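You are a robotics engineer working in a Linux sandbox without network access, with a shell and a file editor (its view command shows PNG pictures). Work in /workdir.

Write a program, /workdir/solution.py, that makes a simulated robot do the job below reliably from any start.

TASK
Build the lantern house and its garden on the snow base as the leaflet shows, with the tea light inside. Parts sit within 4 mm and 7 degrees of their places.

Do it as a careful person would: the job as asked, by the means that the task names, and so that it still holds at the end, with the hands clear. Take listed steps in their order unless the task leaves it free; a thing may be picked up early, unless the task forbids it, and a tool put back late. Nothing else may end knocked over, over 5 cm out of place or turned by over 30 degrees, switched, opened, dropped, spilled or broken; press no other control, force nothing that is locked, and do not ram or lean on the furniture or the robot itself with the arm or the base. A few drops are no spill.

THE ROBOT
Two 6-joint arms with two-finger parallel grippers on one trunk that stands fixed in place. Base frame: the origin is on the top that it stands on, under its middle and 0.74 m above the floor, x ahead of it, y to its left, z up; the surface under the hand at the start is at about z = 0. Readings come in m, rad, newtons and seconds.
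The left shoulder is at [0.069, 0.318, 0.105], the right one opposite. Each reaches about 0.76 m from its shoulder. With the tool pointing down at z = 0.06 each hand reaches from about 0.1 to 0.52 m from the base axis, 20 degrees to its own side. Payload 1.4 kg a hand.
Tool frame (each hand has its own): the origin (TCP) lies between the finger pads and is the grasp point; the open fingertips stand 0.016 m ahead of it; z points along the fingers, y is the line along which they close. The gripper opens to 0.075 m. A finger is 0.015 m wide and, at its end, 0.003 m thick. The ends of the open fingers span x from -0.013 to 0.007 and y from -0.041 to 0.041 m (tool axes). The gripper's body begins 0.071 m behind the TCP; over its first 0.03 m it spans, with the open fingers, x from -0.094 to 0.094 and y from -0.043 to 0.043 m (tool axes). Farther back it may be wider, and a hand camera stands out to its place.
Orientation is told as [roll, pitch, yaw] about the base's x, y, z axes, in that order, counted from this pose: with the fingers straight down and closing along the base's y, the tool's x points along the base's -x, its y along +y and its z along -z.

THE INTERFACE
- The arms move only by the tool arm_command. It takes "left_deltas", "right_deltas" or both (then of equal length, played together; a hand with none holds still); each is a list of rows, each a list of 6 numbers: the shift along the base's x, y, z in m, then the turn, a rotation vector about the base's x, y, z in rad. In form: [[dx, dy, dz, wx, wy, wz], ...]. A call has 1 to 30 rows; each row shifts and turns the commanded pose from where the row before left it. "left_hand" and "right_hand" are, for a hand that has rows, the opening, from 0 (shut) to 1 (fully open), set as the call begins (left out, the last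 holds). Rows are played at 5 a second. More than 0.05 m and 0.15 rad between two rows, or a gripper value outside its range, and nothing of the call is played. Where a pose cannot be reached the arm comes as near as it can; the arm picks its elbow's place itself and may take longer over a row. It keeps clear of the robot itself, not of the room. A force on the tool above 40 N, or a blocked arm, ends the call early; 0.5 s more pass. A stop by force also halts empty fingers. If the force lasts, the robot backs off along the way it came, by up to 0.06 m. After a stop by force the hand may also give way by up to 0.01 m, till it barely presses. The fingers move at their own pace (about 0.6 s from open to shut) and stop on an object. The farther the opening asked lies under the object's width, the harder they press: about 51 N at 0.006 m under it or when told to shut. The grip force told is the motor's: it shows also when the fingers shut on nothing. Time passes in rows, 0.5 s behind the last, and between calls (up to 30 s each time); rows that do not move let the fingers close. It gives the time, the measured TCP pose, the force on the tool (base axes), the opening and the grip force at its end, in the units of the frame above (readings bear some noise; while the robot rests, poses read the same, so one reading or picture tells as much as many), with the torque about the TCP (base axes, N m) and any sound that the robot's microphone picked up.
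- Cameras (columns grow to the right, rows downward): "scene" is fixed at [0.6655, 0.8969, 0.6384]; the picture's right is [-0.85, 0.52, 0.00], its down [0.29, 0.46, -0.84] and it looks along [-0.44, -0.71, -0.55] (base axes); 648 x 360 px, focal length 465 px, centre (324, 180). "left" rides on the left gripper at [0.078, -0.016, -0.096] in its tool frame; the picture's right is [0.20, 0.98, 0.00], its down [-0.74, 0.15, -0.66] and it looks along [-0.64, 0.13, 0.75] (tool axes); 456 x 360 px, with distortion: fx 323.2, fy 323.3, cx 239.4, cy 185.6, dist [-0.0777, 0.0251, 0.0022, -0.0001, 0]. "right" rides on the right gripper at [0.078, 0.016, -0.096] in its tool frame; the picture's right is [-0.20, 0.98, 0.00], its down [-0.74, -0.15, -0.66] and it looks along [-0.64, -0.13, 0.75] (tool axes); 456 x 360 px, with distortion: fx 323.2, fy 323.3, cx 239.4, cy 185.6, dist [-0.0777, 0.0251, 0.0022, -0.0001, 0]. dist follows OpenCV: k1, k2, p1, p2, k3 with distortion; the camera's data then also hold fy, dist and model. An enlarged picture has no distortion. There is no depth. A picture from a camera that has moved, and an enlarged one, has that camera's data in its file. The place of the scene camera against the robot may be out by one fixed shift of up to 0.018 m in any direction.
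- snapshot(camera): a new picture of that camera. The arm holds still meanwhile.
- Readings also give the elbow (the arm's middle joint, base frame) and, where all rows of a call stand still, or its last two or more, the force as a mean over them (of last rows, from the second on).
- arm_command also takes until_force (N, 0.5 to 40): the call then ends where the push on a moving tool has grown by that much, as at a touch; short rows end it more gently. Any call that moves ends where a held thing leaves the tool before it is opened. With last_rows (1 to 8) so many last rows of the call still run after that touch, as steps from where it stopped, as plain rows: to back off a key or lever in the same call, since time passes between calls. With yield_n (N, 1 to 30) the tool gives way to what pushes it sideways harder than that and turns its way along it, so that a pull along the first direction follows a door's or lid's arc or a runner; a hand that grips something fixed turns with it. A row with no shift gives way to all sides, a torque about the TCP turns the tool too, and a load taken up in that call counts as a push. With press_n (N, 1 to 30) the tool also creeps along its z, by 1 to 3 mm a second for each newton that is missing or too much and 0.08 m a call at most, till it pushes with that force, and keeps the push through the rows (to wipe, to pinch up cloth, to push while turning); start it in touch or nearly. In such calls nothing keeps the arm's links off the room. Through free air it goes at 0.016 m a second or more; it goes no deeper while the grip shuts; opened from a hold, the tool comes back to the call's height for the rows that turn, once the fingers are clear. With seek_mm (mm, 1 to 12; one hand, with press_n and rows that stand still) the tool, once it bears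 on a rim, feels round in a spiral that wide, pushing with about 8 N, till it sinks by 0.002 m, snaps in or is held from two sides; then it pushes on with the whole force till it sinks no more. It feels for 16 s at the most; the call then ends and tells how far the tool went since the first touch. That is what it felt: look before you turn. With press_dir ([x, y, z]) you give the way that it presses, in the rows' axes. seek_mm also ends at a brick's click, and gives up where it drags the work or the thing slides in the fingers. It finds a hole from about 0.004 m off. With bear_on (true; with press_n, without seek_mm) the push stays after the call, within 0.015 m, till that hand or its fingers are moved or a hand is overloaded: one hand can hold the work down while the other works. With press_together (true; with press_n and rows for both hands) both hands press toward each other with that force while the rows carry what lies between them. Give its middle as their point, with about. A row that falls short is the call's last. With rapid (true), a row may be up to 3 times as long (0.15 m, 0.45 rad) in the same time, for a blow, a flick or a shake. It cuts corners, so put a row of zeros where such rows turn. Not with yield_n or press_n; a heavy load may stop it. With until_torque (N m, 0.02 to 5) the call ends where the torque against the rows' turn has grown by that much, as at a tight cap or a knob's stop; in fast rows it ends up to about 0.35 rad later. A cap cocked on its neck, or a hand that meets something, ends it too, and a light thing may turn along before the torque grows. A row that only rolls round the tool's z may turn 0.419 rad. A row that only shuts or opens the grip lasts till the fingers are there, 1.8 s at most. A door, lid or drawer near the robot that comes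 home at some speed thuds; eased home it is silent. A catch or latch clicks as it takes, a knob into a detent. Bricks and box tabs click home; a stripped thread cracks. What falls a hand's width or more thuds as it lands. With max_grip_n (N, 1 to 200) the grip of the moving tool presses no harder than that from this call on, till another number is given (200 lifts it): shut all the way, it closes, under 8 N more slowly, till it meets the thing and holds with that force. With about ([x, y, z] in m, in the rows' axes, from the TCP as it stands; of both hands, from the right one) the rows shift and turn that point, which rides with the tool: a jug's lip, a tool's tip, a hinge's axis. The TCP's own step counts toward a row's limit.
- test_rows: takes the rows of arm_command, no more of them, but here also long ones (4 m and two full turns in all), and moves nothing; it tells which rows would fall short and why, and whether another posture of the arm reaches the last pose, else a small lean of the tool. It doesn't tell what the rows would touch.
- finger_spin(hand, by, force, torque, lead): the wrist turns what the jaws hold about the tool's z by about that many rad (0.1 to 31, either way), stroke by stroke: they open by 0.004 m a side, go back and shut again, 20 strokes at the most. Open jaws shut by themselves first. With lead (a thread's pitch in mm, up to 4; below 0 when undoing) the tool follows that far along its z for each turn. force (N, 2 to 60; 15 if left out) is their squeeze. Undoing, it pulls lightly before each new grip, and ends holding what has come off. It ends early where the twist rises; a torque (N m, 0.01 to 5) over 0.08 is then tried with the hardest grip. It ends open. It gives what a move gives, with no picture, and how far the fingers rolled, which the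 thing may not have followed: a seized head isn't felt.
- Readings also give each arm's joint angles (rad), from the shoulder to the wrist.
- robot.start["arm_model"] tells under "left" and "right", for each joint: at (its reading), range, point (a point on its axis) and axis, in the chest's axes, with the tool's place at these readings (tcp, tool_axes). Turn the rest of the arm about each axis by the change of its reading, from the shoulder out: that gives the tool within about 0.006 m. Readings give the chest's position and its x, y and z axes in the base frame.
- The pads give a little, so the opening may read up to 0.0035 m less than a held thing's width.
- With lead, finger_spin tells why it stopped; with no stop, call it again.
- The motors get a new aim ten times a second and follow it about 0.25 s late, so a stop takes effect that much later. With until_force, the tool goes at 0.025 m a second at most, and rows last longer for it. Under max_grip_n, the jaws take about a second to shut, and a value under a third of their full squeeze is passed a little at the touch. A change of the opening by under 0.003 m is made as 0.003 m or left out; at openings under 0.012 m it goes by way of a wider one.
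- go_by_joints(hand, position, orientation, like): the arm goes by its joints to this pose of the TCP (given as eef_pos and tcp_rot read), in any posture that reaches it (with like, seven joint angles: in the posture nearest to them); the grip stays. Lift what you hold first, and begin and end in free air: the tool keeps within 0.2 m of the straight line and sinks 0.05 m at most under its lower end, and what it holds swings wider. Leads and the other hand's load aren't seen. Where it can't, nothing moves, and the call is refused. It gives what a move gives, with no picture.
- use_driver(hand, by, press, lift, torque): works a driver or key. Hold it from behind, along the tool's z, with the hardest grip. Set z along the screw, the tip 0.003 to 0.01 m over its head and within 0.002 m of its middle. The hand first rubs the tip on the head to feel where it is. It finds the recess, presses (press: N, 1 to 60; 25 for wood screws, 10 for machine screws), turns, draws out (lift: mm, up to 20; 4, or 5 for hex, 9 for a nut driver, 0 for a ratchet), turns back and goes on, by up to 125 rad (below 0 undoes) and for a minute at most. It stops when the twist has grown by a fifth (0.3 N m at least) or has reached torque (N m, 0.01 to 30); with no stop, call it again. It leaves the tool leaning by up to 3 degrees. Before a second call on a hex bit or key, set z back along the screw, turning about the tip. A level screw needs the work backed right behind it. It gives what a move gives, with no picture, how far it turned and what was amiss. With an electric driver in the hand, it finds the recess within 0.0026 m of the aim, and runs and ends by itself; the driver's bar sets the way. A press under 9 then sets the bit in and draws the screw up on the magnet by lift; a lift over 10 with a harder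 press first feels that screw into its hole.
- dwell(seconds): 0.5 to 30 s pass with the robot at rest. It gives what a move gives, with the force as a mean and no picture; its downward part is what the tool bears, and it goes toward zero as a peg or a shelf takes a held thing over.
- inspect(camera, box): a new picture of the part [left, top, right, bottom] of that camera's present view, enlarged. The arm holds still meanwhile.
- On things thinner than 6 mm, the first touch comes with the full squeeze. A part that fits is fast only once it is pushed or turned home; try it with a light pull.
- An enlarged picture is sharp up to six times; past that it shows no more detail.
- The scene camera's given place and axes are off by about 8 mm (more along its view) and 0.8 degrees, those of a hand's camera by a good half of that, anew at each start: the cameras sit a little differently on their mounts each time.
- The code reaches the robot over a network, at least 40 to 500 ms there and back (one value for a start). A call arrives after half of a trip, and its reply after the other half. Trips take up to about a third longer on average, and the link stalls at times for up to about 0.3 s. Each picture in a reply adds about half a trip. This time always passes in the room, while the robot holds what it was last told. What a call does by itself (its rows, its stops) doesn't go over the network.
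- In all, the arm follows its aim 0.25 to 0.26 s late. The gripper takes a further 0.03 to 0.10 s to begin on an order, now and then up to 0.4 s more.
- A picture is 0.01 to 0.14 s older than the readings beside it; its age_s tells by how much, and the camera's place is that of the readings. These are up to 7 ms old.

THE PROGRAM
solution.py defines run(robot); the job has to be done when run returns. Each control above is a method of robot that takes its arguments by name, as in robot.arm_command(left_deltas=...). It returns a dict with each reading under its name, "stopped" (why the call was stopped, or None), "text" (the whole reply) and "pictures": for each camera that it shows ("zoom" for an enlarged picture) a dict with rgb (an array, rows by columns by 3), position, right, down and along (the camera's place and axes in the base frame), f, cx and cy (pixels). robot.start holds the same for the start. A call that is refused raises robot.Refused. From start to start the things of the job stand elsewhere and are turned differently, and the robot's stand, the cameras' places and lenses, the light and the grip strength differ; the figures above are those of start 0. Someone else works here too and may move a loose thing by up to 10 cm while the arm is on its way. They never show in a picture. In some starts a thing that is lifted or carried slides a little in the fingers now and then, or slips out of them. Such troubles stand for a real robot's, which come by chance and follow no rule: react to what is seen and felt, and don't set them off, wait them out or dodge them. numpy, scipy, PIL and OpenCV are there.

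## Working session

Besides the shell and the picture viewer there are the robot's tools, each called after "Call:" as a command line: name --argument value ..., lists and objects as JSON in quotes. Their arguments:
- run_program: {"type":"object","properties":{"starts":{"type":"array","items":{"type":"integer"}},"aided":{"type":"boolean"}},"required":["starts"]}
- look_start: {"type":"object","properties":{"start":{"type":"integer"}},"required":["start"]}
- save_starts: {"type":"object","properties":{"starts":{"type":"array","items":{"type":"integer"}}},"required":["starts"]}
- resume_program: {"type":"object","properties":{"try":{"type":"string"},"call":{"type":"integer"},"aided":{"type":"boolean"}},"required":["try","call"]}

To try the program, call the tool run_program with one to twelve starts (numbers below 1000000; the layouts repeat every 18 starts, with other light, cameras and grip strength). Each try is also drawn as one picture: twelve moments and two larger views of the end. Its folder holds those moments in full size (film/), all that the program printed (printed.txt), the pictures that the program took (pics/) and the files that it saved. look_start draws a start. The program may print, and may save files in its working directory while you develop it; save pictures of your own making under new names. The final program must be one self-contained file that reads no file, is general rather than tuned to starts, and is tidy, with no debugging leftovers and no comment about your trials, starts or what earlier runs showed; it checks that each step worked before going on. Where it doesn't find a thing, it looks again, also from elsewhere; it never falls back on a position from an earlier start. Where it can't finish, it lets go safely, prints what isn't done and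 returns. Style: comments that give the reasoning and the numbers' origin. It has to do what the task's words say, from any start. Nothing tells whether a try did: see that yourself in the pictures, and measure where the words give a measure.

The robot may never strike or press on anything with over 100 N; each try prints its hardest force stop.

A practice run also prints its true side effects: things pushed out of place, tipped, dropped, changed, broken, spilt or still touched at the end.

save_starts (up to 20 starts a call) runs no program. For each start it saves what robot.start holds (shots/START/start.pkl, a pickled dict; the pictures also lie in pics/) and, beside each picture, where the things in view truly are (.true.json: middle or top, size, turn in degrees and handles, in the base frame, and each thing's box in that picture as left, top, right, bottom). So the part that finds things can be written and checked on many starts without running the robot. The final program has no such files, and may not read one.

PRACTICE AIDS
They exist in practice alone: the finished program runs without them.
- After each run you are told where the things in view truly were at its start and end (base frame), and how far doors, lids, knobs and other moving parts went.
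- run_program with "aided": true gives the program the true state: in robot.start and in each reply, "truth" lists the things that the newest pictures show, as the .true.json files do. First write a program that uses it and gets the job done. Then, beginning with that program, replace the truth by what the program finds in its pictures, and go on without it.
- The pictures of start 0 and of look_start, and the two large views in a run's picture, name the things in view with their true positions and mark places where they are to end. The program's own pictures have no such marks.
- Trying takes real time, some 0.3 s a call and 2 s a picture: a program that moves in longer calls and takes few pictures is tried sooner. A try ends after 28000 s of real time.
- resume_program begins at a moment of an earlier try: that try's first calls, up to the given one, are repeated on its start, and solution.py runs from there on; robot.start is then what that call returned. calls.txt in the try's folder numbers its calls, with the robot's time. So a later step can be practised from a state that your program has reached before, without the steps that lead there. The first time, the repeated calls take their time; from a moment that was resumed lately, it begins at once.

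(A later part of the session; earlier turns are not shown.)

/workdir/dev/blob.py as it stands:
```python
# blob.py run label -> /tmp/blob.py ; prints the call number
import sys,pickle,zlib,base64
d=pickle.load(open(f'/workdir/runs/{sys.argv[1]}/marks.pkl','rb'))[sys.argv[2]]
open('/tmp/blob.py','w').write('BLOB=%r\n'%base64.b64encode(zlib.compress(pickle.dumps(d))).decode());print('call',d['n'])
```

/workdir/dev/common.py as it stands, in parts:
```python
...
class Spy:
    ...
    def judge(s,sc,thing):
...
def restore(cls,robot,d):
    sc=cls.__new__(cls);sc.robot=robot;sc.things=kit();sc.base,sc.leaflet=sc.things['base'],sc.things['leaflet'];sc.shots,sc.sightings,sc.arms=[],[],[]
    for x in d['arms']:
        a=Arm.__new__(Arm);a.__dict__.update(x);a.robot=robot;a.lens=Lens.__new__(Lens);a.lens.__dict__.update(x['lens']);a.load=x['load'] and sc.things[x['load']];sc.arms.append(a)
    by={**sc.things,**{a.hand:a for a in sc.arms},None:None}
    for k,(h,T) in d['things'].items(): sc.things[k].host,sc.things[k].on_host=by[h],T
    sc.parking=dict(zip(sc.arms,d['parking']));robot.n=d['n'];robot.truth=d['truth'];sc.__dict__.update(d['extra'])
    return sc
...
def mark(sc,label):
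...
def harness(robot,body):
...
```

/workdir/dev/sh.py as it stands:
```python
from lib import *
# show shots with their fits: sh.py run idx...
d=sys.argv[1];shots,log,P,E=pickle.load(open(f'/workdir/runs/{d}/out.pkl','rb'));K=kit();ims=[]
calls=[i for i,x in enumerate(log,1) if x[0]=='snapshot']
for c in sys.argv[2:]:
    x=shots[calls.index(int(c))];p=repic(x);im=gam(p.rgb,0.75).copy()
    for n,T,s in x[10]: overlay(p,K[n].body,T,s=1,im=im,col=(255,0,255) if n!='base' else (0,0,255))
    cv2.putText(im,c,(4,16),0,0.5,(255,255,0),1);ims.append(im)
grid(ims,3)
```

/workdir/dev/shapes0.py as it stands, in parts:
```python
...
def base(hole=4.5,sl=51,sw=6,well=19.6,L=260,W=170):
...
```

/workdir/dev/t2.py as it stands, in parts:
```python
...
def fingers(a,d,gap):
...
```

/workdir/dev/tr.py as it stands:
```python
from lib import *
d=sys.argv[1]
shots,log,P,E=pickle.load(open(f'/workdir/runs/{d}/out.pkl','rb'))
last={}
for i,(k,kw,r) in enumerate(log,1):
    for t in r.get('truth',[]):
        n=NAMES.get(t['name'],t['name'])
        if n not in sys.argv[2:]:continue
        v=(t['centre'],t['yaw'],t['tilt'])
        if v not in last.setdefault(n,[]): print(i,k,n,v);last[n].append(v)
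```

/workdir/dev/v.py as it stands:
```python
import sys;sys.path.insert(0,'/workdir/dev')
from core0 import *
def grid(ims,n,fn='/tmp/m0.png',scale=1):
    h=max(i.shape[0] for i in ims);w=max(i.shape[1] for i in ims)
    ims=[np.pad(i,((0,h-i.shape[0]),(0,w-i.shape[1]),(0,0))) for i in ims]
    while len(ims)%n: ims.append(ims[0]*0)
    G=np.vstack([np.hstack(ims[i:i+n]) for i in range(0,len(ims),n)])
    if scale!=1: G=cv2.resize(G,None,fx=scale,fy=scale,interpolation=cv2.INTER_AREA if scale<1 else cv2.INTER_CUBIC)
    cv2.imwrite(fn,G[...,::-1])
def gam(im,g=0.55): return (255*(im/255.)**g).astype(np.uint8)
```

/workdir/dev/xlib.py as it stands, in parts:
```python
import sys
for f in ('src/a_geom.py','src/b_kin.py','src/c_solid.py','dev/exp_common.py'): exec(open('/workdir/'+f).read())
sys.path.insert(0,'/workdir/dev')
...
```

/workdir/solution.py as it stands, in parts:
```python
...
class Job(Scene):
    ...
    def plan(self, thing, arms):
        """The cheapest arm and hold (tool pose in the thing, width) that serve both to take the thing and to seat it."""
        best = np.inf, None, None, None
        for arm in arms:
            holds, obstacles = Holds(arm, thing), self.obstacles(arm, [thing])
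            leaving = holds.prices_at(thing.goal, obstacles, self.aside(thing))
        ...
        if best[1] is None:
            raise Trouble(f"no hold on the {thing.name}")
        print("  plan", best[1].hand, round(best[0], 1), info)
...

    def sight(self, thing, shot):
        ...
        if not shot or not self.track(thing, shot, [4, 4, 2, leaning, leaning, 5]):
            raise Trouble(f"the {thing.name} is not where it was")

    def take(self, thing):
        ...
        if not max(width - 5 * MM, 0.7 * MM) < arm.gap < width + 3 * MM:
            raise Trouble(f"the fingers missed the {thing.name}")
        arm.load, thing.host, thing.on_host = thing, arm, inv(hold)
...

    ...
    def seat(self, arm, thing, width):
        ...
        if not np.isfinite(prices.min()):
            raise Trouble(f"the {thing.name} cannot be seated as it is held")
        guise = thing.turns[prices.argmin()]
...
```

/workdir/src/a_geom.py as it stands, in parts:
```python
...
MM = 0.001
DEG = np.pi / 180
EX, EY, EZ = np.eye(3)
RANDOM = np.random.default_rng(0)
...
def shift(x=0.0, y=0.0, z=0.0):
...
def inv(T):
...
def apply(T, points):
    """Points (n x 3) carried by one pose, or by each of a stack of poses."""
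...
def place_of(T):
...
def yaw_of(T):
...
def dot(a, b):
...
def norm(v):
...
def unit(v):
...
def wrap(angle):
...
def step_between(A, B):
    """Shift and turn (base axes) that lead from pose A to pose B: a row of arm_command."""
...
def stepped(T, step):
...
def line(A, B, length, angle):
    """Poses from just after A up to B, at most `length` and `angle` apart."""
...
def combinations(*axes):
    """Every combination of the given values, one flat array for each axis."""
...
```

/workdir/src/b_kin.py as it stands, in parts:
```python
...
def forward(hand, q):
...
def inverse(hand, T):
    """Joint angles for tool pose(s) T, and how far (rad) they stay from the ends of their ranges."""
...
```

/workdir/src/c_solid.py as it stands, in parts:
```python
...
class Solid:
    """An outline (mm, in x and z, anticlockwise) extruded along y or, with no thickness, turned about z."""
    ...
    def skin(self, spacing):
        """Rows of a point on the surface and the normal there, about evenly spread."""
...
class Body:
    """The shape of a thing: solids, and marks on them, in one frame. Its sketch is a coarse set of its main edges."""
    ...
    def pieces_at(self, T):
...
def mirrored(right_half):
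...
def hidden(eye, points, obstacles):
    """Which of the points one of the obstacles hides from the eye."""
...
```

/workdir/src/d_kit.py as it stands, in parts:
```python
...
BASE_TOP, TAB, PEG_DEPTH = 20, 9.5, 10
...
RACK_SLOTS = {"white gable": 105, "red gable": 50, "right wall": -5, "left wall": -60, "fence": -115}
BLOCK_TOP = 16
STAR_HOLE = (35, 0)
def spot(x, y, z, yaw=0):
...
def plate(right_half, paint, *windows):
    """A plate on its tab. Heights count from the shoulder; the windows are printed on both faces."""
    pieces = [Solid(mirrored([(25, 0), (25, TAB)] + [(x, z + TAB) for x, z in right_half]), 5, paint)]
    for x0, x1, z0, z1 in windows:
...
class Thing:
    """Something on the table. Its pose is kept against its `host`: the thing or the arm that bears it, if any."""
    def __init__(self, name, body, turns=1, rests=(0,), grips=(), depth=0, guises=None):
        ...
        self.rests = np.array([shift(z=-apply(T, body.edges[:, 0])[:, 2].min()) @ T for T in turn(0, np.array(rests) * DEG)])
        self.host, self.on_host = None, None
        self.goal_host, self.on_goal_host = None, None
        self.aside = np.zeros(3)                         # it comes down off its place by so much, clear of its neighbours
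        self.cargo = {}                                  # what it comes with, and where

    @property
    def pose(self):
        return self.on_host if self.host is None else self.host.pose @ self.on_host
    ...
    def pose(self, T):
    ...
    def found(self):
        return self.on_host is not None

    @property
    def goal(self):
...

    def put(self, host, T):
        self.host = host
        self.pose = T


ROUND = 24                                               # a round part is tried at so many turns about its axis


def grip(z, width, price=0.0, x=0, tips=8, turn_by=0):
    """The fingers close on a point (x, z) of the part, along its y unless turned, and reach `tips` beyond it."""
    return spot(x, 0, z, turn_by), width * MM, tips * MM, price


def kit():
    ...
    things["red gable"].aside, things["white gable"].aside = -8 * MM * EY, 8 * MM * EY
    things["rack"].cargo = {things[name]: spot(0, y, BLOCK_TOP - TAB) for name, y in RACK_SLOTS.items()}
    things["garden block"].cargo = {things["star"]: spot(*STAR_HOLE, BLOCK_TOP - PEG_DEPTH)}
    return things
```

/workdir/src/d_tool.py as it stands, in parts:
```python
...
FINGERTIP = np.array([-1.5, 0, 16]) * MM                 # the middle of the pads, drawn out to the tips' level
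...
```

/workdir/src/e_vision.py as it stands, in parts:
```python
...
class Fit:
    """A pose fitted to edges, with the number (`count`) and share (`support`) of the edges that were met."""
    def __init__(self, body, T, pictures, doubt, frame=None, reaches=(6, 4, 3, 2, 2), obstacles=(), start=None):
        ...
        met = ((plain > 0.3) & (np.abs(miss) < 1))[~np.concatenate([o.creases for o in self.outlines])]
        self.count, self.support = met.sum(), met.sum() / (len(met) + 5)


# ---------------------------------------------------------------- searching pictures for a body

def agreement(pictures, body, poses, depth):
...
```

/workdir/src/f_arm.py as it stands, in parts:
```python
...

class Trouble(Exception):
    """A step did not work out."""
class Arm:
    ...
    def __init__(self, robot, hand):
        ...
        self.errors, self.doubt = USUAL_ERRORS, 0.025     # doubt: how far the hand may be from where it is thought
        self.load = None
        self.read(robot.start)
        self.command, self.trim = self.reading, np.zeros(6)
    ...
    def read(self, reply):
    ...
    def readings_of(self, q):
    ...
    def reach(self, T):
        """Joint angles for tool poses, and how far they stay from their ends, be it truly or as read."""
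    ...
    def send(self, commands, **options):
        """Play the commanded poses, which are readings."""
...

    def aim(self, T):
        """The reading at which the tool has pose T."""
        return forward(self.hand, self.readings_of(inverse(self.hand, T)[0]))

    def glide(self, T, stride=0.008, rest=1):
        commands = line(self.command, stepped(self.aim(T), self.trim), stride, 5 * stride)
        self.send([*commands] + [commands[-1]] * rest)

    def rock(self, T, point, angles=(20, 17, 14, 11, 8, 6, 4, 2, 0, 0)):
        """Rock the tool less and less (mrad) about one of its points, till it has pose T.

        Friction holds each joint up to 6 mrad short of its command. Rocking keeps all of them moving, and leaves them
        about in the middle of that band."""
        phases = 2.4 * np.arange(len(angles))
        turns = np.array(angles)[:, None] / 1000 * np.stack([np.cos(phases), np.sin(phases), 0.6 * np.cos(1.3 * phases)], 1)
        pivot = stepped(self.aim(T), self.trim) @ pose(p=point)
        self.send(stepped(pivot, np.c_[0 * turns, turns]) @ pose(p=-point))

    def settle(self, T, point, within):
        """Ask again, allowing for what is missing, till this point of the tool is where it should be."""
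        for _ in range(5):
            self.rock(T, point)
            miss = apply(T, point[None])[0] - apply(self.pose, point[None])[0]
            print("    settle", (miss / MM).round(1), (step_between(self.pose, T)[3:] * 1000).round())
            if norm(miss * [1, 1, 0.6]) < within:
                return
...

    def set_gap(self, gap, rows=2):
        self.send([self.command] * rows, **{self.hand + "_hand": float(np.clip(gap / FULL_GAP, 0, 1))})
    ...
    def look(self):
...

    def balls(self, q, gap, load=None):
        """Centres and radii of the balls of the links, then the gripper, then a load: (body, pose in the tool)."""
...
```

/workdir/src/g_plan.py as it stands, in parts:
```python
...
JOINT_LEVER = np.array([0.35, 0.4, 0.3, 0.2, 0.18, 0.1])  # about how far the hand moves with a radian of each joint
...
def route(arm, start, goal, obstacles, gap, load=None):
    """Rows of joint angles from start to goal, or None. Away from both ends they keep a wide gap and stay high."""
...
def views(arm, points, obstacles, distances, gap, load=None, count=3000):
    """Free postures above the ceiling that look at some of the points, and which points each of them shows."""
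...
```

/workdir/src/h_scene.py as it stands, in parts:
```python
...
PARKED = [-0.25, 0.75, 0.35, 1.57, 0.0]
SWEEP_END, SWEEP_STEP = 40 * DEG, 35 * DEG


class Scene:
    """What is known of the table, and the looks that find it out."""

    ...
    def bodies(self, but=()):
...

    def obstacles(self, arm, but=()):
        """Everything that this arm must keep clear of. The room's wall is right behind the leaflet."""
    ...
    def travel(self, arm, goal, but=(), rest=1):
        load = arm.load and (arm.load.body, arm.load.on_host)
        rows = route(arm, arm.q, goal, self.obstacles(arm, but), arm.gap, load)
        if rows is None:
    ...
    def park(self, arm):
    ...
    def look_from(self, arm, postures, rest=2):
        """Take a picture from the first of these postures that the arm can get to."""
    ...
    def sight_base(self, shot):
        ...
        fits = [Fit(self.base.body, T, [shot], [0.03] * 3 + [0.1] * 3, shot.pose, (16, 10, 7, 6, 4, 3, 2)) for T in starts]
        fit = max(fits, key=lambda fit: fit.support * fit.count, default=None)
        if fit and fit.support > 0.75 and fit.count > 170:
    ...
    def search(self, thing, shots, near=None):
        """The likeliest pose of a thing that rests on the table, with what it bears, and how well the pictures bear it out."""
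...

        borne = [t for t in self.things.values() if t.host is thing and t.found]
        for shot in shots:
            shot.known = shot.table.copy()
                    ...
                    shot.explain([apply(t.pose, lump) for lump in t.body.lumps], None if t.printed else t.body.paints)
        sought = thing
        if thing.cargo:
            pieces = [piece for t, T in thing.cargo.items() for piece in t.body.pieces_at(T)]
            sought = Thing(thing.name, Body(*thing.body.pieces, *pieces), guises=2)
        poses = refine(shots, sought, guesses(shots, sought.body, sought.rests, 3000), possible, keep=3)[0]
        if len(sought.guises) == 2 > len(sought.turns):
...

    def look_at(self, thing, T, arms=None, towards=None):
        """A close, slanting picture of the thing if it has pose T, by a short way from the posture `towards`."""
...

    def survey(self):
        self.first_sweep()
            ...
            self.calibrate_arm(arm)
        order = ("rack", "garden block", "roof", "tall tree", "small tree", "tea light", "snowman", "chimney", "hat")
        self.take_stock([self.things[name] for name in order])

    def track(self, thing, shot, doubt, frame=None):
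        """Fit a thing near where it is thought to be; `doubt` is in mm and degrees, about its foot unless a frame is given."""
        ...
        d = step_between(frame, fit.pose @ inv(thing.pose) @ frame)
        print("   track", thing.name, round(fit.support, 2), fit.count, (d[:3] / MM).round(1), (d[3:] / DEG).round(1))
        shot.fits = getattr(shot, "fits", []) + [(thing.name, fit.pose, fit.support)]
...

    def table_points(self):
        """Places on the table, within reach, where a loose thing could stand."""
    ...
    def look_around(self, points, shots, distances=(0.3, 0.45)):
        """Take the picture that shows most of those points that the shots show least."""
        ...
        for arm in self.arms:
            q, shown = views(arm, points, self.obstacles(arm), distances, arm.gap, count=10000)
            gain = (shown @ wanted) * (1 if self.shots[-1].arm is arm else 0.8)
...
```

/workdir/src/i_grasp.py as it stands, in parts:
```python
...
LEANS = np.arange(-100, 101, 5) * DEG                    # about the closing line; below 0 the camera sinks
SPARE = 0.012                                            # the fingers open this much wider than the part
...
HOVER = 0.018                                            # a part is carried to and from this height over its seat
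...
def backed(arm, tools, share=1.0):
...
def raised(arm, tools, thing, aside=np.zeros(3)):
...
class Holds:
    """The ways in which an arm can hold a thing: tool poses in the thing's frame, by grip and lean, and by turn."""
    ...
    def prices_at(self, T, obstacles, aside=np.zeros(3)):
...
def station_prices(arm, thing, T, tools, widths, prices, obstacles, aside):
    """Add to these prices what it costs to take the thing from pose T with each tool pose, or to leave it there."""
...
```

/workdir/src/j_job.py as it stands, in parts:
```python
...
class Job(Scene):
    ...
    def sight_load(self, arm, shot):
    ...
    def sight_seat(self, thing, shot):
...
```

View /tmp/m0.png

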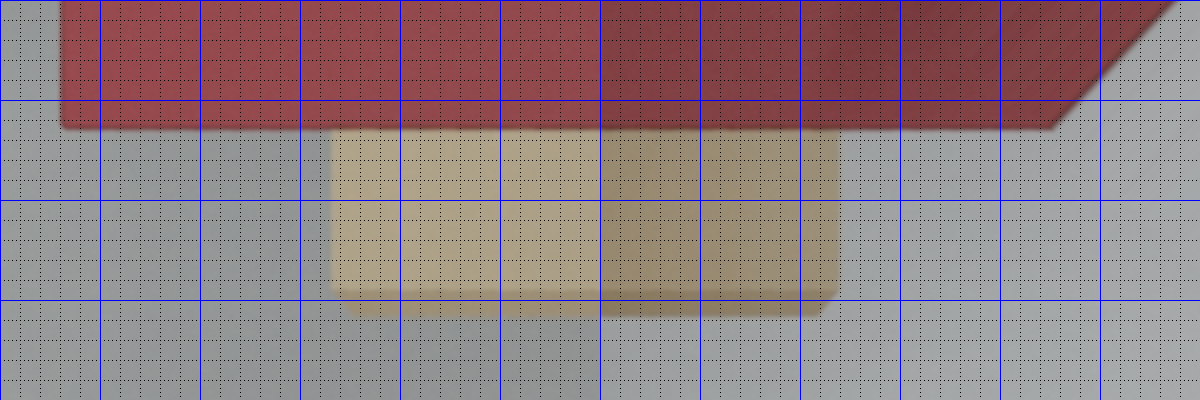

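```bash
cd /workdir && python - <<'E'
p='src/d_kit.py';s=open(p).read()
s=s.replace('''    pieces = [Solid(mirrored([(25, 0), (25, TAB)] + [(x, z + TAB) for x, z in right_half]), 5, paint)]''','''    pieces = [Solid(mirrored([(x, z + TAB) for x, z in right_half]), 5, paint),
              Solid(mirrored([(23.7, 0), (24.9, 1.2), (24.9, TAB + 1)]), 4.6, BIRCH)]''')
open(p,'w').write(s)
p='src/c_solid.py';s=open(p).read()
s=s.replace("OAK = (","BIRCH = (-0.25, 0.13, -0.23, 0.25, 0.06)\nOAK = (");open(p,'w').write(s)
p='src/f_arm.py';s=open(p).read()
s=s.replace('''            print("    settle", (miss / MM).round(1), (step_between(self.pose, T)[3:] * 1000).round())\n''','');open(p,'w').write(s)
p='src/h_scene.py';s=open(p).read()
s=s.replace('''        print("   track", thing.name''','''        if not globals().get("QUIET"): print("   track", thing.name''');open(p,'w').write(s)
E
cat > dev/e9.py <<'E'
def body(sc):
    t=sc.things['left wall'];L,arm=sc.arms
    guise=t.turns[np.argmin([abs(wrap(yaw_of(t.goal@g)-yaw_of(t.pose))) for g in t.turns])]
    tool=lambda h,x=0,y=0: t.goal@shift(x*MM,y*MM,t.depth+h*MM)@guise@inv(t.on_host)
    def off():
        d=step_between(np.eye(4),inv(t.goal@shift(z=t.depth))@t.pose@inv(guise));return ' '.join(f'{v:5.1f}' for v in np.r_[d[:3]/MM,d[3:]/DEG])
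    def see():
        s=sc.look(arm);sc.sight_load(arm,s);sc.sight_seat(t,s)
    see();global QUIET;QUIET=True
    for x,y in [(0,0),(0,0),(1,0),(-1,0),(0,1),(0,-1),(2,0),(-2,0),(0,2),(0,-2),(3,0),(-3,0),(0,0),(1,1),(-1,-1),(0,0)]:
        foot=place_of(t.on_host)
        arm.settle(tool(3,x,y),foot,0.7*MM);a=off()
        arm.glide(tool(-3,x,y),0.0015);b=off()
        arm.rock(tool(-6,x,y),foot,(14,14,12,10,8,6,3,0,0));c=off();F=arm.force
        print((x,y),'|',a,'|',b,'|',c,'|',F)
        arm.glide(tool(5,x,y),0.003)
        if x==0 and y==0: QUIET=False;see();QUIET=True
def run(robot): harness(robot,body)
E
dev/build.sh dev/common.py /tmp/blob.py dev/e9.py
```

```text
1691 solution.py
```

Call:
resume_program --try "018_start1" --call 105

```text
start 1: the program ran to its end; ended at 535 s after 85 calls; force stops 0; side effects: lh side0 is still touched; picture: runs/021_start1/film.png
truly, at the start (base frame, m): snow base middle [0.281, -0.147, 0.01], turned -85.0 degrees; battery tea light middle [0.246, -0.409, 0.019], turned 32.0 degrees; red door gable middle [0.338, 0.096, 0.066], turned -90.0 degrees; white back gable middle [0.393, 0.097, 0.066], turned -90.0 degrees; side wall middle [0.228, 0.096, 0.043], turned -90.0 degrees; side wall middle [0.283, 0.096, 0.043], turned -90.0 degrees; picket fence middle [0.173, 0.095, 0.029], turned -90.0 degrees; grey roof middle [0.455, -0.2, 0.04], turned 87.0 degrees; orange chimney middle [0.102, -0.104, 0.021], turned -180.0 degrees; tall fir tree middle [0.471, -0.489, 0.055], turned -111.0 degrees; small fir tree middle [0.2, -0.343, 0.038], turned 96.0 degrees; wooden snowman middle [0.292, -0.555, 0.038], turned -66.0 degrees; star post middle [0.422, -0.41, 0.063], turned -84.0 degrees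; black top hat middle [0.188, -0.495, 0.009], turned 141.0 degrees; wall block middle [0.288, 0.096, 0.008], turned -90.0 degrees; garden block middle [0.419, -0.376, 0.008], turned -84.0 degrees
truly, at the end (base frame, m): snow base middle [0.281, -0.147, 0.01], turned -85.0 degrees; battery tea light middle [0.295, -0.14, 0.032], turned 42.0 degrees; red door gable middle [0.338, 0.096, 0.066], turned -90.0 degrees; white back gable middle [0.393, 0.097, 0.066], turned -90.0 degrees; side wall middle [0.291, -0.098, 0.06], turned -175.0 degrees; side wall middle [0.283, 0.096, 0.043], turned -90.0 degrees; picket fence middle [0.173, 0.095, 0.029], turned -90.0 degrees; grey roof middle [0.455, -0.2, 0.04], turned 87.0 degrees; orange chimney middle [0.102, -0.104, 0.021], turned -180.0 degrees; tall fir tree middle [0.471, -0.489, 0.055], turned -111.0 degrees; small fir tree middle [0.2, -0.343, 0.038], turned 96.0 degrees; wooden snowman middle [0.292, -0.555, 0.038], turned -66.0 degrees; wall block middle [0.288, 0.096, 0.008], turned -90.0 degrees; garden block middle [0.419, -0.376, 0.008], turned -84.0 degrees; lantern house leaflet middle [0.646, -0.16, 0.133], turned -90.0 degrees
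 0.  -0.   0.1]
(0, 0) |  -0.1  -0.2   3.0   0.1   0.0  -0.0 |  -0.3  -0.1  -0.1   0.1   0.0  -0.0 |  -0.2   0.2  -0.2   0.4  -0.5   0.1 | [-0.5 -0.1  2.3]
   track left wall 0.68 104 [ 0.5 -0.1 -0.6] [ 0.   0.4 -0.1]
   track base 0.95 301 [ 0.1 -0.2 -0.2] [-0.1 -0.  -0.1]
(1, 0) |   1.1   0.0   2.8   0.0   0.0  -0.0 |   1.4  -0.2  -0.6   0.0  -0.1  -0.0 |   0.8   0.1  -5.3  -0.1   0.1  -0.1 | [1.2 0.6 0.2]
(-1, 0) |  -0.6  -0.2   3.2  -0.1  -0.0   0.1 |   0.2   0.5  -1.1   0.0  -0.3   0.1 |   0.7   0.0  -5.1   0.0  -0.2  -0.1 | [-0.1  0.9 -0.3]
(0, 1) |   0.1   0.7   3.7  -0.2  -0.0   0.1 |   0.6   1.2   0.8  -0.1  -0.2   0.1 |   1.1   1.2  -0.4   0.3  -0.6   0.0 | [ 0.1 -1.1  2.5]
(0, -1) |   0.3  -1.1   3.6   0.1  -0.1   0.1 |   0.6  -0.4  -0.2   0.1  -0.2   0.1 |   1.0  -0.5  -4.8   0.0  -0.1   0.0 | [ 0.  -0.1  0.8]
(2, 0) |   1.8   0.3   3.4   0.0   0.0   0.1 |   2.4   0.8   0.3   0.1  -0.1   0.0 |   3.5  -0.1  -0.9   0.1  -0.6   0.0 | [-1.  -0.8  1.8]
(-2, 0) |  -1.5  -0.2   2.8   0.1   0.2  -0.2 |  -1.8  -0.2  -0.4   0.1   0.2  -0.0 |  -1.6  -0.3  -0.5   0.1  -0.3   0.1 | [-0.6 -0.4  3. ]
(0, 2) |  -0.4   2.3   2.6   0.1   0.2  -0.2 |   0.7   2.1  -0.4   0.2   0.0  -0.2 |   0.4   2.9  -0.4   0.5  -0.5   0.2 | [-0.2 -0.3  1.6]
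(0, -2) |  -0.0  -1.4   3.5  -0.1   0.1   0.0 |   0.5  -1.0  -0.3   0.2   0.0  -0.0 |   1.0  -0.4  -4.5   0.3  -0.1   0.1 | [ 0.2 -0.2 -0.8]
(3, 0) |   2.6  -0.2   3.7   0.0   0.1  -0.0 |   4.0   1.2   1.0   0.2  -0.0   0.0 |   4.1   0.9  -0.8   0.2  -0.3   0.1 | [-0.3 -0.1  2.1]
(-3, 0) |  -3.3   0.0   3.1   0.1  -0.0  -0.0 |  -2.3   0.6   0.7   0.2  -0.2  -0.1 |  -1.9   0.8  -0.4   0.4  -0.3   0.2 | [-0.1 -0.7  2.8]
(0, 0) |   0.1  -0.5   3.0   0.1   0.2   0.0 |   1.1   0.2  -0.3   0.3  -0.1  -0.0 |   0.6   0.1  -5.9   0.0   0.0   0.0 | [-0.4  0.6 -0.2]
   track left wall 0.82 125 [ 0.3 -0.1 -0.3] [ 0.1  0.3 -0.1]
   track base 0.94 300 [-0.1  0.2  0.2] [ 0.  -0.   0.1]
(1, 1) |   1.1   0.8   3.6   0.1   0.1   0.0 |   2.4   1.8   0.7   0.3  -0.2  -0.0 |   1.9   2.1  -0.9   0.5  -0.2   0.1 | [-0.8  0.   1.2]
(-1, -1) |  -1.5  -0.8   3.6   0.0   0.4   0.0 |  -0.9  -0.5   0.2   0.2   0.2   0.0 |  -0.3  -0.3  -0.8   0.4  -0.1   0.0 | [-0.1 -0.2  3.2]
(0, 0) |   0.3  -0.1   3.7  -0.0  -0.1   0.1 |   1.0   0.5  -0.1   0.1  -0.3   0.0 |   1.0  -0.2  -4.5  -0.0  -0.2  -0.1 | [ 0.   0.2 -0.3]
   track left wall 0.75 114 [ 0.3 -0.1 -0.2] [ 0.1  0.3 -0. ]
   track base 0.97 288 [ 0.6 -0.4  0.2] [ 0.   0.  -0.1]
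cpu 2 calls 190 pics 5
```

```bash
cd /workdir; head -12 runs/021_start1/printed.txt
```

```text
   track left wall 0.67 101 [-1.4 -0.  -1.3] [ 0.8  3.3 -0.5]
   track base 0.94 286 [-0.5 -0.1 -0. ] [ 0.  0. -0.]
(0, 0) |   0.2  -0.6   3.1  -0.1   0.1  -0.0 |   1.4   0.5  -0.2   0.2  -0.2   0.0 |   1.8   0.7  -5.5   0.1  -0.2   0.0 | [ 0.3  0.  -0.2]
   track left wall 0.83 120 [-0.1 -0.3 -0.8] [ 0.1  1.2 -0.4]
   track base 0.94 298 [-0.2  0.7  0.1] [ 0.  -0.   0.1]
(0, 0) |  -0.1  -0.2   3.0   0.1   0.0  -0.0 |  -0.3  -0.1  -0.1   0.1   0.0  -0.0 |  -0.2   0.2  -0.2   0.4  -0.5   0.1 | [-0.5 -0.1  2.3]
   track left wall 0.68 104 [ 0.5 -0.1 -0.6] [ 0.   0.4 -0.1]
   track base 0.95 301 [ 0.1 -0.2 -0.2] [-0.1 -0.  -0.1]
(1, 0) |   1.1   0.0   2.8   0.0   0.0  -0.0 |   1.4  -0.2  -0.6   0.0  -0.1  -0.0 |   0.8   0.1  -5.3  -0.1   0.1  -0.1 | [1.2 0.6 0.2]
(-1, 0) |  -0.6  -0.2   3.2  -0.1  -0.0   0.1 |   0.2   0.5  -1.1   0.0  -0.3   0.1 |   0.7   0.0  -5.1   0.0  -0.2  -0.1 | [-0.1  0.9 -0.3]
(0, 1) |   0.1   0.7   3.7  -0.2  -0.0   0.1 |   0.6   1.2   0.8  -0.1  -0.2   0.1 |   1.1   1.2  -0.4   0.3  -0.6   0.0 | [ 0.1 -1.1  2.5]
(0, -1) |   0.3  -1.1   3.6   0.1  -0.1   0.1 |   0.6  -0.4  -0.2   0.1  -0.2   0.1 |   1.0  -0.5  -4.8   0.0  -0.1   0.0 | [ 0.  -0.1  0.8]
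```

```bash
cd /workdir/dev && python tr.py 018_start1 wall; python - <<'E'
from lib import *
shots,log,P,E=pickle.load(open('/workdir/runs/018_start1/out.pkl','rb'))
print([t for t in log[104][2]['truth'] if t['name']=='side wall'][0])
calls=[i for i,x in enumerate(log,1) if x[0]=='snapshot']
for c,x in zip(calls,shots):
    for n,T,s in x[10]:
        if n=='left wall': print(c,(apply(T,np.array([[0,0,.036]]))[0]*1e3).round(1),(T[:3,2]/DEG).round(1),round(yaw_of(T)/DEG,1))
print(E[1][0][:6]/DEG,E[1][0][6:8],E[1][0][8:11]/MM,E[1][0][11:]/DEG)
E
python sh.py 018_start1 88 91 101 103 105
```

```text
{'name': 'side wall', 'centre': [0.287, -0.097, 0.06], 'size': [0.078, 0.005, 0.072], 'yaw': -175.0, 'tilt': 4, 'foot_top_z': [0.021, 0.099]}
88 [235.7  92.1  43.5] [ 0.5  0.7 57.3] -91.1
91 [236.3  90.9  42.2] [-0.1 -1.7 57.3] -90.9
101 [236.6  91.1  67.7] [-1.2 -3.3 57.2] -90.9
103 [ 296.3 -104.6   72.2] [-0.3 -0.3 57.3] -175.8
105 [ 296.7 -106.4   61.5] [-0.3 -0.  57.3] -176.0
[-1.0528 -0.535  -0.6181  0.3995  1.6383 -2.9976] [0.0378 0.0319] [  1.8515  -5.339  -14.3797] [-0.0899  0.1645 -0.1955]
```

```bash
cd /workdir && python - <<'E'
p='src/f_arm.py';s=open(p).read()
a=s.index('    def aim(self, T)');b=s.index('    def set_gap')
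s=s[:a]+'''    def aim(self, T):
        """The reading(s) at which the tool has pose(s) T."""
        return forward(self.hand, self.readings_of(inverse(self.hand, T)[0]))

    def follow(self, poses, stride=0.008):
        """Move the tool straight to the first of the poses, and on through the others, one row for each."""
        commands = stepped(self.aim(np.array(poses)), self.trim)
        self.send([*line(self.command, commands[0], stride, 5 * stride), *commands[1:]])

    def settle(self, T, point, within):
        """Ask again, allowing for what is missing, till this point of the tool is where it should be."""
        for _ in range(4):
            self.follow(rocking(T, point, (18, 15, 12, 9, 6, 3, 0, 0)))
            if norm(apply(T, point[None]) - apply(self.pose, point[None])) < within:
                return
            self.trim += 0.7 * step_between(self.reading, self.aim(T))

    def relax(self):
        """Stop pushing: command the pose that the tool has."""
        self.trim = np.zeros(6)
        self.follow([self.pose] * 2, 0.004)

'''+s[b:]
s=s.replace('''class Trouble(Exception):''','''def rocking(poses, point, angles):
    """The tool pose(s), rocked about one point of the tool by these angles (mrad) in ever other directions.

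    Friction holds each joint up to 6 mrad short of its command. Rocking keeps all of them moving, and as it dies away
    it leaves them about in the middle of that band."""
    phases = 2.4 * np.arange(len(angles))
    turns = np.array(angles)[:, None] / 1000 * np.stack([np.cos(phases), np.sin(phases), 0.6 * np.cos(1.3 * phases)], 1)
    return stepped(poses @ pose(p=point), np.c_[0 * turns, turns]) @ pose(p=-point)


class Trouble(Exception):''')
s=s.replace("        self.load = None\n","        self.load, self.load_width = None, 0\n")
s=s.replace('''    @property
    def mount(self):''','''    found = True

    @property
    def mount(self):''') if False else s
open(p,'w').write(s)

p='src/d_kit.py';s=open(p).read()
s=s.replace('''        self.cargo = {}                                  # what it comes with, and where
''','')
s=s.replace('''        return self.on_host is not None
''','''        return self.on_host is not None and (not isinstance(self.host, Thing) or self.host.found)
''')
s=s.replace('''    def put(self, host, T):
        self.host = host
        self.pose = T
''','''    def put(self, host, T):
        self.host = host
        self.pose = T

    def lose(self):
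        self.last_place, self.host, self.on_host = place_of(self.pose), None, None

    def miss(self):
        """The step from the thing's place to where its middle is, for the best of its like turns."""
        middle = shift(z=self.body.middle[2])
        steps = step_between(np.eye(4), inv(self.goal @ self.turns @ middle) @ self.pose @ middle)
        return steps[norm(steps[:, 3:]).argmin()] * [1, 1, 1, 1, 1, len(self.turns) < ROUND]
''')
s=s.replace("        self.host, self.on_host = None, None\n","        self.host, self.on_host, self.last_place = None, None, None\n")
s=s.replace('''    things["rack"].cargo = {things[name]: spot(0, y, BLOCK_TOP - TAB) for name, y in RACK_SLOTS.items()}
    things["garden block"].cargo = {things["star"]: spot(*STAR_HOLE, BLOCK_TOP - PEG_DEPTH)}
''','''    for name, y in RACK_SLOTS.items():
        things[name].host, things[name].on_host = things["rack"], spot(0, y, BLOCK_TOP - TAB)
    things["star"].host, things["star"].on_host = things["garden block"], spot(*STAR_HOLE, BLOCK_TOP - PEG_DEPTH)
''')
open(p,'w').write(s)

p='src/h_scene.py';s=open(p).read()
s=s.replace('''    def obstacles(self, arm, but=()):''','''    def borne(self, thing):
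        """What the thing bears, and where each is in its frame."""
        direct = {t: t.on_host for t in self.things.values() if t.host is thing}
        return {**direct, **{top: T @ on for t, T in direct.items() for top, on in self.borne(t).items()}}

    def whole(self, thing):
        """The shape of the thing with what it bears."""
        pieces = [piece for t, T in self.borne(thing).items() for piece in t.body.pieces_at(T)]
        return Body(*thing.body.pieces, *pieces) if pieces else thing.body

    def obstacles(self, arm, but=()):''')
s=s.replace('''        borne = [t for t in self.things.values() if t.host is thing and t.found]
''','''        borne = self.borne(thing)
''')
s=s.replace('''        sought = thing
        if thing.cargo:
            pieces = [piece for t, T in thing.cargo.items() for piece in t.body.pieces_at(T)]
            sought = Thing(thing.name, Body(*thing.body.pieces, *pieces), guises=2)
''','''        sought = Thing(thing.name, self.whole(thing), guises=2) if borne else thing
''')
a=s.index('    def look_at(self');b=s.index('    def survey(self')
s=s[:a]+'''    def look_at(self, thing, T, arms=None, towards=None, side=np.zeros(3)):
        """A close, slanting picture of the thing if it has pose T.

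        If it may be, it is taken from the thing's given side, and by a short way from the posture `towards`."""
        points = apply(T, thing.body.skin[::len(thing.body.skin) // 40 + 1, 0])
        distances = np.array([0.17, 0.27]) + 1.3 * thing.body.radius
        options = []
        for arm in arms or self.arms:
            q, shown = views(arm, points, self.obstacles(arm), distances, arm.gap, arm.cargo(), count=8000)
            eyes = place_of(forward(arm.hand, q) @ arm.mount)
            for k, eye in enumerate(eyes):
                shown[k] &= ~hidden(eye, points, self.bodies([thing, *self.borne(thing), arm.load]))
            way = norm((q - (arm.q if towards is None else towards)) * JOINT_LEVER)
            sight = unit(eyes - points.mean(0))
            prices = way + 2 * np.abs(sight[:, 2] - 0.8) - 2 * shown.mean(1) - 2 * sight @ T[:3, :3] @ side + bool(arm.load)
            options += [(price, arm, posture) for price, posture in zip(prices, q)]
        for _, arm, posture in sorted(options, key=lambda option: option[0])[:4]:
            shot = self.look_from(arm, [posture])
            if shot:
                return shot

    def find(self, thing, first):
        """Search the pictures from number `first` on, and make sure of the best guess from near by."""
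        T, score = self.search(thing, self.shots[first:])
        shot = score > 0.02 and self.look_at(thing, T)
        if shot:
            T0, s0 = T, score
            T, score = self.search(thing, [shot], T)
            print("find", thing.name, round(s0, 2), round(score, 2), T is not None and (place_of(T) - place_of(T0)).round(3))
            if score > 0.12:
                thing.put(None, T)
        return thing.found

    def take_stock(self, first):
        """Find all that is missing, in the pictures from number `first` on and in as many more as it takes."""
        for attempt in range(12):
            missing = [self.things[name] for name in SEARCH_ORDER if self.things[name].on_host is None]
            if not missing:
                return
            if not any([self.find(thing, first) for thing in missing]):
                points = self.table_points()
                if missing[0].last_place is not None:
                    points = points[norm(points - missing[0].last_place) < 0.15 + 0.05 * attempt]
                self.look_around(points, self.shots[first:])
        raise Trouble(f"the {missing[0].name} is nowhere to be seen")

'''+s[b:]
s=s.replace('''        order = ("rack", "garden block", "roof", "tall tree", "small tree", "tea light", "snowman", "chimney", "hat")
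        self.take_stock([self.things[name] for name in order])
''','''        self.take_stock(0)
''')
s=s.replace('''SWEEP_END, SWEEP_STEP = 40 * DEG, 35 * DEG
''','''SWEEP_END, SWEEP_STEP = 40 * DEG, 35 * DEG
# Big and plain things come first, so that they are not mistaken for the small ones.
SEARCH_ORDER = ("base", "rack", "garden block", "roof", "red gable", "left wall", "right wall", "white gable", "tall tree",
                "small tree", "tea light", "snowman", "chimney", "star", "fence", "hat")
''')
a=s.index('    def track(self');b=s.index('    def table_points')
s=s[:a]+'''    def track(self, thing, shot, usual, most, frame=None, body=None):
        """Fit a thing near where it is thought to be, and tell whether it is there.

        It is off by about `usual` unless the picture is clearly explained better with `most`. Both are mm and degrees,
        about the thing's foot unless a frame is given."""
        frame = pose(p=place_of(thing.pose)) if frame is None else frame
        body, others = body or thing.body, self.bodies([thing, *self.borne(thing)] if body else [thing])
        best = None
        for doubt, count in ((usual, 3), (most, 9)):
            doubt = np.array(doubt) * np.repeat([MM, DEG], 3)
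            starts = frame @ stepped(np.eye(4), doubt * RANDOM.normal(size=(count, 6))) @ inv(frame) @ thing.pose
            fit = max((Fit(body, thing.pose, [shot], doubt, frame, (8, 6, 4, 3, 2), others, T) for T in (thing.pose, *starts)), key=Fit.merit)
            if best is None or fit.merit() > 1.2 * best.merit():
                best, wide = fit, best is not None
            if best.support > 0.85:
                break
        fit = best
        d = step_between(np.eye(4), inv(frame) @ fit.pose @ inv(thing.pose) @ frame)
        print("   track", thing.name, "WIDE" * wide, round(fit.support, 2), fit.count, (d[:3] / MM).round(1), (d[3:] / DEG).round(1))
        shot.fits = getattr(shot, "fits", []) + [(thing.name, fit.pose, fit.support)]
        if best.support > 0.4 and best.count > 15:
            thing.pose = best.pose
            return True
        return False

'''+s[b:]
s=s.replace('''        load = arm.load and (arm.load.body, arm.load.on_host)
        rows = route(arm, arm.q, goal, self.obstacles(arm, but), arm.gap, load)''','''        rows = route(arm, arm.q, goal, self.obstacles(arm, but), arm.gap, arm.cargo())''')
s=s.replace("q, shown = views(arm, points, self.obstacles(arm), distances, arm.gap, count=10000)","q, shown = views(arm, points, self.obstacles(arm), distances, arm.gap, arm.cargo(), count=10000)")
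open(p,'w').write(s)

p='src/f_arm.py';s=open(p).read()
s=s.replace('''    def balls(self, q, gap, load=None):''','''    def cargo(self):
        return self.load and (self.load.body, self.load.on_host)

    def holds(self, width):
        """The pads give by up to 3.5 mm."""
        return max(width - 5 * MM, 0.7 * MM) < self.gap < width + 3 * MM

    def balls(self, q, gap, load=None):''')
open(p,'w').write(s)
p='src/e_vision.py';s=open(p).read()
s=s.replace('''        self.count, self.support = met.sum(), met.sum() / (len(met) + 5)
''','''        self.count, self.support = met.sum(), met.sum() / (len(met) + 5)

    def merit(self):
        return self.count * self.support
''');open(p,'w').write(s)
p='src/h_scene.py';s=open(p).read()
s=s.replace("key=lambda fit: fit.support * fit.count, default=None","key=Fit.merit, default=None");open(p,'w').write(s)
E
cat > src/j_job.py <<'E'


# ---------------------------------------------------------------- building

# A chamfer of 1.2 mm leads a tab or peg in, and both the hand's landing and the sight of the seat are good to about
# 0.7 mm. So a part is dabbed onto its seat, each time where the opening is now likeliest to be, till it sinks.
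SPOTS = np.stack(combinations(*[np.linspace(-4, 4, 21) * MM] * 2, [0]), 1)
LEAD_IN, SIGHT = 1.2 * MM, 1.1 * MM
DAB_HEIGHT, DAB_DEPTH = 4 * MM, 7 * MM                   # the arm gives 2 mm a newton, so a dab that misses presses with 3 N
FRONT = -EY


class Job(Scene):
    def aside(self, thing):
        return thing.goal_host.pose[:3, :3] @ thing.aside

    def plan(self, thing, arms):
        """The cheapest arm and hold (tool pose in the thing, width) that serve both to take the thing and to seat it."""
        best = np.inf, None, None, None
        for arm in arms:
            holds, obstacles = Holds(arm, thing), self.obstacles(arm, [thing])
            leaving = holds.prices_at(thing.goal, obstacles, self.aside(thing))
            if len(thing.turns) > 1:
                leaving = leaving.min(1, keepdims=True)
            elif len(thing.guises) > 1:
                leaving = np.min([np.roll(leaving, k, 1) + turning_price(thing.guises[k]) for k in range(ROUND)], 0)
            prices = holds.prices_at(thing.pose, obstacles) + leaving
            k = np.unravel_index(prices.argmin(), prices.shape)
            if prices[k] < best[0]:
                best = prices[k], arm, holds.tools[k], holds.widths[k[0]]
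                info = k[0] // len(LEANS), round(LEANS[k[0] % len(LEANS)] / DEG)
        if best[1] is None:
            raise Trouble(f"no hold on the {thing.name}")
        print("  plan", best[1].hand, round(best[0], 1), info)
        return best[1:]

    def sight_host(self, host, shot, frame=None):
        """Make sure of something that lies flat on the table and bears others."""
        body = None if host is self.base else self.whole(host)
        if not self.track(host, shot, [3, 3, 1.5, 0.3, 0.3, 0.7], [10, 10, 2, 0.4, 0.4, 4], frame, body):
            host.lose()
            raise Trouble(f"the {host.name} is not where it was")

    def sight(self, thing, shot, again=False):
        """Make sure of a thing that is to be taken."""
        if not shot:
            raise Trouble(f"there is no view of the {thing.name}")
        if thing.host and not again:
            self.sight_host(thing.host.host or thing.host, shot)
        usual = [1.5, 1.5, 1, 0.5, 0.5, 1] if again else [3, 3, 1.5, 0.7, 0.7, 3]
        if not self.track(thing, shot, usual, [6, 6, 2, 4, 4, 10]):
            thing.lose()
            raise Trouble(f"the {thing.name} is not where it was")

    def sight_face(self, thing, arms=None):
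        """Find which way a thing looks whose outline is the same all round, by looking from its likeliest front."""
        shots = []
        for _ in range(4):
            shots.append(self.look_at(thing, thing.pose, arms, side=FRONT))
            self.sight(thing, shots[-1])
            doubt, others = [2 * MM] * 3 + [1 * DEG, 1 * DEG, 15 * DEG], self.bodies([thing])
            fits = [Fit(thing.body, T, shots[-1:], doubt, T, (4, 3, 2), others) for T in thing.pose @ thing.guises]
            best = max(fits, key=Fit.merit)
            rivals = [fit.merit() for fit in fits if dot(fit.pose[:3, 1], best.pose[:3, 1]) < 0.9]
            print("   face", round(yaw_of(best.pose) / DEG), round(best.merit()), round(max(rivals)), round(np.median(rivals)))
            thing.pose = best.pose
            if best.merit() > 1.1 * max(rivals):
                return

    def take(self, thing):
        if len(thing.turns) < len(thing.guises) and thing.host is not thing.goal_host:
            self.sight_face(thing)
        arm, hold, width = self.plan(thing, self.arms)
        self.sight(thing, self.look_at(thing, thing.pose, [arm], arm.reach(backed(arm, thing.pose @ hold))[0]))
        arm, hold, width = self.plan(thing, [arm])
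        arm.set_gap(width + SPARE, 1)
        planned = thing.pose @ hold
        self.travel(arm, arm.reach(backed(arm, planned))[0], rest=2)
        self.sight(thing, self.look(arm), again=True)
        tool = thing.pose @ hold
        if norm(place_of(tool) - place_of(planned)) > 5 * MM:
            raise Trouble(f"the {thing.name} has moved")
        arm.follow([backed(arm, tool, share) for share in (1, 0.8, 0.6, 0.45, 0.3, 0.2, 0.1, 0.05)], 0.004)
        arm.settle(tool, FINGERTIP, 1.3 * MM)
        off = step_between(np.eye(4), inv(tool) @ arm.pose)
        arm.set_gap(0, 4)
        print("  grip", (off * np.repeat([1 / MM, 1 / DEG], 3)).round(1), "gap", round(arm.gap / MM, 1), width / MM)
        if not arm.holds(width):
            self.let_go(arm, width)
            raise Trouble(f"the fingers missed the {thing.name}")
        thing.host, thing.on_host = arm, inv(hold @ stepped(np.eye(4), off * [1, 0, 1, 0, 1, 0]))
        arm.load, arm.load_width = thing, width
        arm.follow([shift(z=thing.depth + 3 * MM) @ tool, *line(shift(z=thing.depth + 3 * MM) @ tool, raised(arm, tool, thing), 0.008, 0.04)], 0.004)

    def let_go(self, arm, width):
        """Open the fingers where they are, and draw them back."""
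        arm.relax()
        tool = arm.pose
        arm.set_gap(width + SPARE, 3)
        if arm.load:
            arm.load.put(arm.load.goal_host, arm.load.pose)
            arm.load = None
        arm.follow([backed(arm, tool, share) for share in (0.1, 0.2, 0.3, 0.45, 0.6, 0.8, 1, 1)])

    def sight_seat(self, thing, shot, first=False):
        """See where the seat is and, if the thing is held, how it sits in the fingers."""
        self.sight_host(self.base, shot, pose(p=place_of(thing.goal)))
        if thing.goal_host is not self.base:
            self.track(thing.goal_host, shot, [0.7, 0.7, 0.5, 0.7, 0.7, 0.7], [2, 2, 1.5, 3, 3, 2])
        if thing.host is shot.arm:
            usual = [1.5, 0.5, 1.5, 1, 1.5, 0.5] if first else [0.4, 0.3, 0.4, 0.3, 0.4, 0.3]
            self.track(thing, shot, usual, [4, 1, 4, 2, 7, 2], shot.arm.pose)

    def seating(self, arm, thing):
        """The pose in which the held thing is best left on its seat."""
        options = thing.turns if len(thing.turns) > 1 else thing.guises
        prices = turning_price(options) * (len(thing.turns) == 1)
        lenient = [(body, T, margin - 3 * MM) for body, T, margin in self.obstacles(arm)]
        prices = station_prices(arm, thing, thing.goal, (thing.goal @ options @ inv(thing.on_host))[None],
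                                np.array([arm.load_width]), prices, lenient, self.aside(thing))[0]
        if not np.isfinite(prices.min()):
            raise Trouble(f"the {thing.name} cannot be seated as it is held")
        return options[prices.argmin()]

    def seat(self, arm, thing):
        guise = self.seating(arm, thing)

        def tool(foot):
            """The tool pose that puts the thing's foot at this place, counted from the middle of the seat's mouth."""
            return thing.goal @ pose(p=foot + thing.depth * EZ) @ guise @ inv(thing.on_host)

        def foot():
            return place_of(inv(thing.goal) @ thing.pose) - thing.depth * EZ

        for attempt in range(3):
            above = raised(arm, tool(-thing.depth * EZ), thing, self.aside(thing))
            if attempt and norm(place_of(above) - place_of(arm.pose)) < 8 * MM:
                break
            self.travel(arm, arm.reach(above)[0], rest=2)
            self.sight_seat(thing, self.look(arm), not attempt)
        mark(self, "over " + thing.name)
        odds = np.exp(-norm(SPOTS) / SIGHT)
        smoothing = np.exp(-(cdist(SPOTS, SPOTS) / LEAD_IN) ** 2)
        for dab in range(24):
            pivot = place_of(thing.on_host)
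            if dab % 6 == 0:
                arm.follow([tool(DAB_HEIGHT * EZ)], 0.004)
                arm.settle(tool(DAB_HEIGHT * EZ), pivot, 1.2 * MM)
                self.sight_seat(thing, self.look(arm))
                odds = odds ** 0.7
            aim = SPOTS[(smoothing @ odds).argmax()]
            heights = np.r_[[DAB_HEIGHT] * 5, np.linspace(DAB_HEIGHT, -DAB_DEPTH, 8)[1:], [-DAB_DEPTH] * 6]
            arm.follow(rocking(tool(aim + heights[:, None] * EZ), pivot, [14, 11, 8, 4] + [0] * 6 + [12, 14, 12, 10, 8, 4, 0, 0]), 0.004)
            landed = foot()
            print("   dab", (aim[:2] / MM).round(1), (landed / MM).round(1), arm.force)
            if landed[2] < -0.45 * DAB_DEPTH:
                heights = np.minimum(np.linspace(landed[2], -thing.depth - 4 * MM, 5)[[1, 2, 3] + [4] * 6], -DAB_DEPTH)
                arm.follow(rocking(tool(landed * [1, 1, 0] + heights[:, None] * EZ), pivot, [10, 12, 14, 14, 12, 9, 5, 0, 0]), 0.004)
                self.sight_seat(thing, self.look(arm))
                print("   home", (foot() / MM + thing.depth / MM * EZ).round(1), arm.force)
                if norm(foot() + thing.depth * EZ) < 3.5 * MM:
                    return self.let_go(arm, arm.load_width)
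                arm.follow([tool(landed * [1, 1, 0] + DAB_HEIGHT * EZ)], 0.003)
            odds *= 1 - 0.8 * np.exp(-(norm(SPOTS - landed * [1, 1, 0]) / LEAD_IN) ** 4)
            arm.trim[:3] += 0.5 * thing.goal[:3, :3] @ ((aim - landed) * [1, 1, 0])
        arm.follow([tool(DAB_HEIGHT * EZ), tool(HOVER * EZ)], 0.004)
        raise Trouble(f"the {thing.name} does not go in")

    def sits(self, thing, shot):
        """Whether the picture shows the thing in its place, with a margin against the 4 mm and 7 degrees allowed."""
        self.sight_seat(thing, shot)
        seen = self.track(thing, shot, [1, 1, 1, 1, 1, 1], [3, 3, 4, 4, 4, 5])
        miss = thing.miss()
        print("   sits", seen, (miss * np.repeat([1 / MM, 1 / DEG], 3)).round(1))
        return seen and norm(miss[:3]) < 3 * MM and norm(miss[3:]) < 5 * DEG

    def install(self, thing):
        for _ in range(8):
            try:
                self.take_stock(len(self.shots) - 1)
                if thing.host not in self.arms:
                    self.take(thing)
                arm = thing.host
                self.seat(arm, thing)
                if len(thing.turns) < len(thing.guises):
                    self.sight_face(thing)
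                if self.sits(thing, self.shots[-1] if len(thing.turns) < len(thing.guises) else self.look(arm)):
                    return
                shot = self.look_at(thing, thing.pose)
                if shot and self.sits(thing, shot):
                    return
            except Trouble as trouble:
                print(f"{trouble}; trying again")
                for arm in self.arms:
                    if arm.load and not arm.holds(arm.load_width):
                        arm.load.lose()
                        arm.load = None
        raise Trouble(f"the {thing.name} is not in its place")

    def build(self):
        if not self.base.found:
            self.survey()
        for thing in self.things.values():
            if thing.grips and thing.host is not thing.goal_host:
                mark(self, thing.name)
                self.install(thing)
                self.robot.judge(self, thing)
        for arm in self.arms:
            self.park(arm)
E
cat >> src/i_grasp.py <<'E'


def turning_price(turned_by):
    """What it costs to leave a thing turned so far from how it should stand: it has to be taken once more."""
    angle = np.abs(yaw_of(turned_by))
    return np.where(angle > 1e-3, 8 + 3 * angle, 0)
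E
cat > dev/e7.py <<'E'
def run(robot): harness(robot,Job.build)
E
python - <<'E'
p='/workdir/dev/common.py';s=open(p).read()
s=s.replace("a.load=x['load'] and sc.things[x['load']]","a.load=x['load'] and sc.things[x['load']];a.load_width=x.get('load_width',0.005)")
open(p,'w').write(s)
E
python dev/blob.py 018_start1 'over left wall'; dev/build.sh dev/common.py /tmp/blob.py dev/e7.py
```

```text
call 105
1825 solution.py
```

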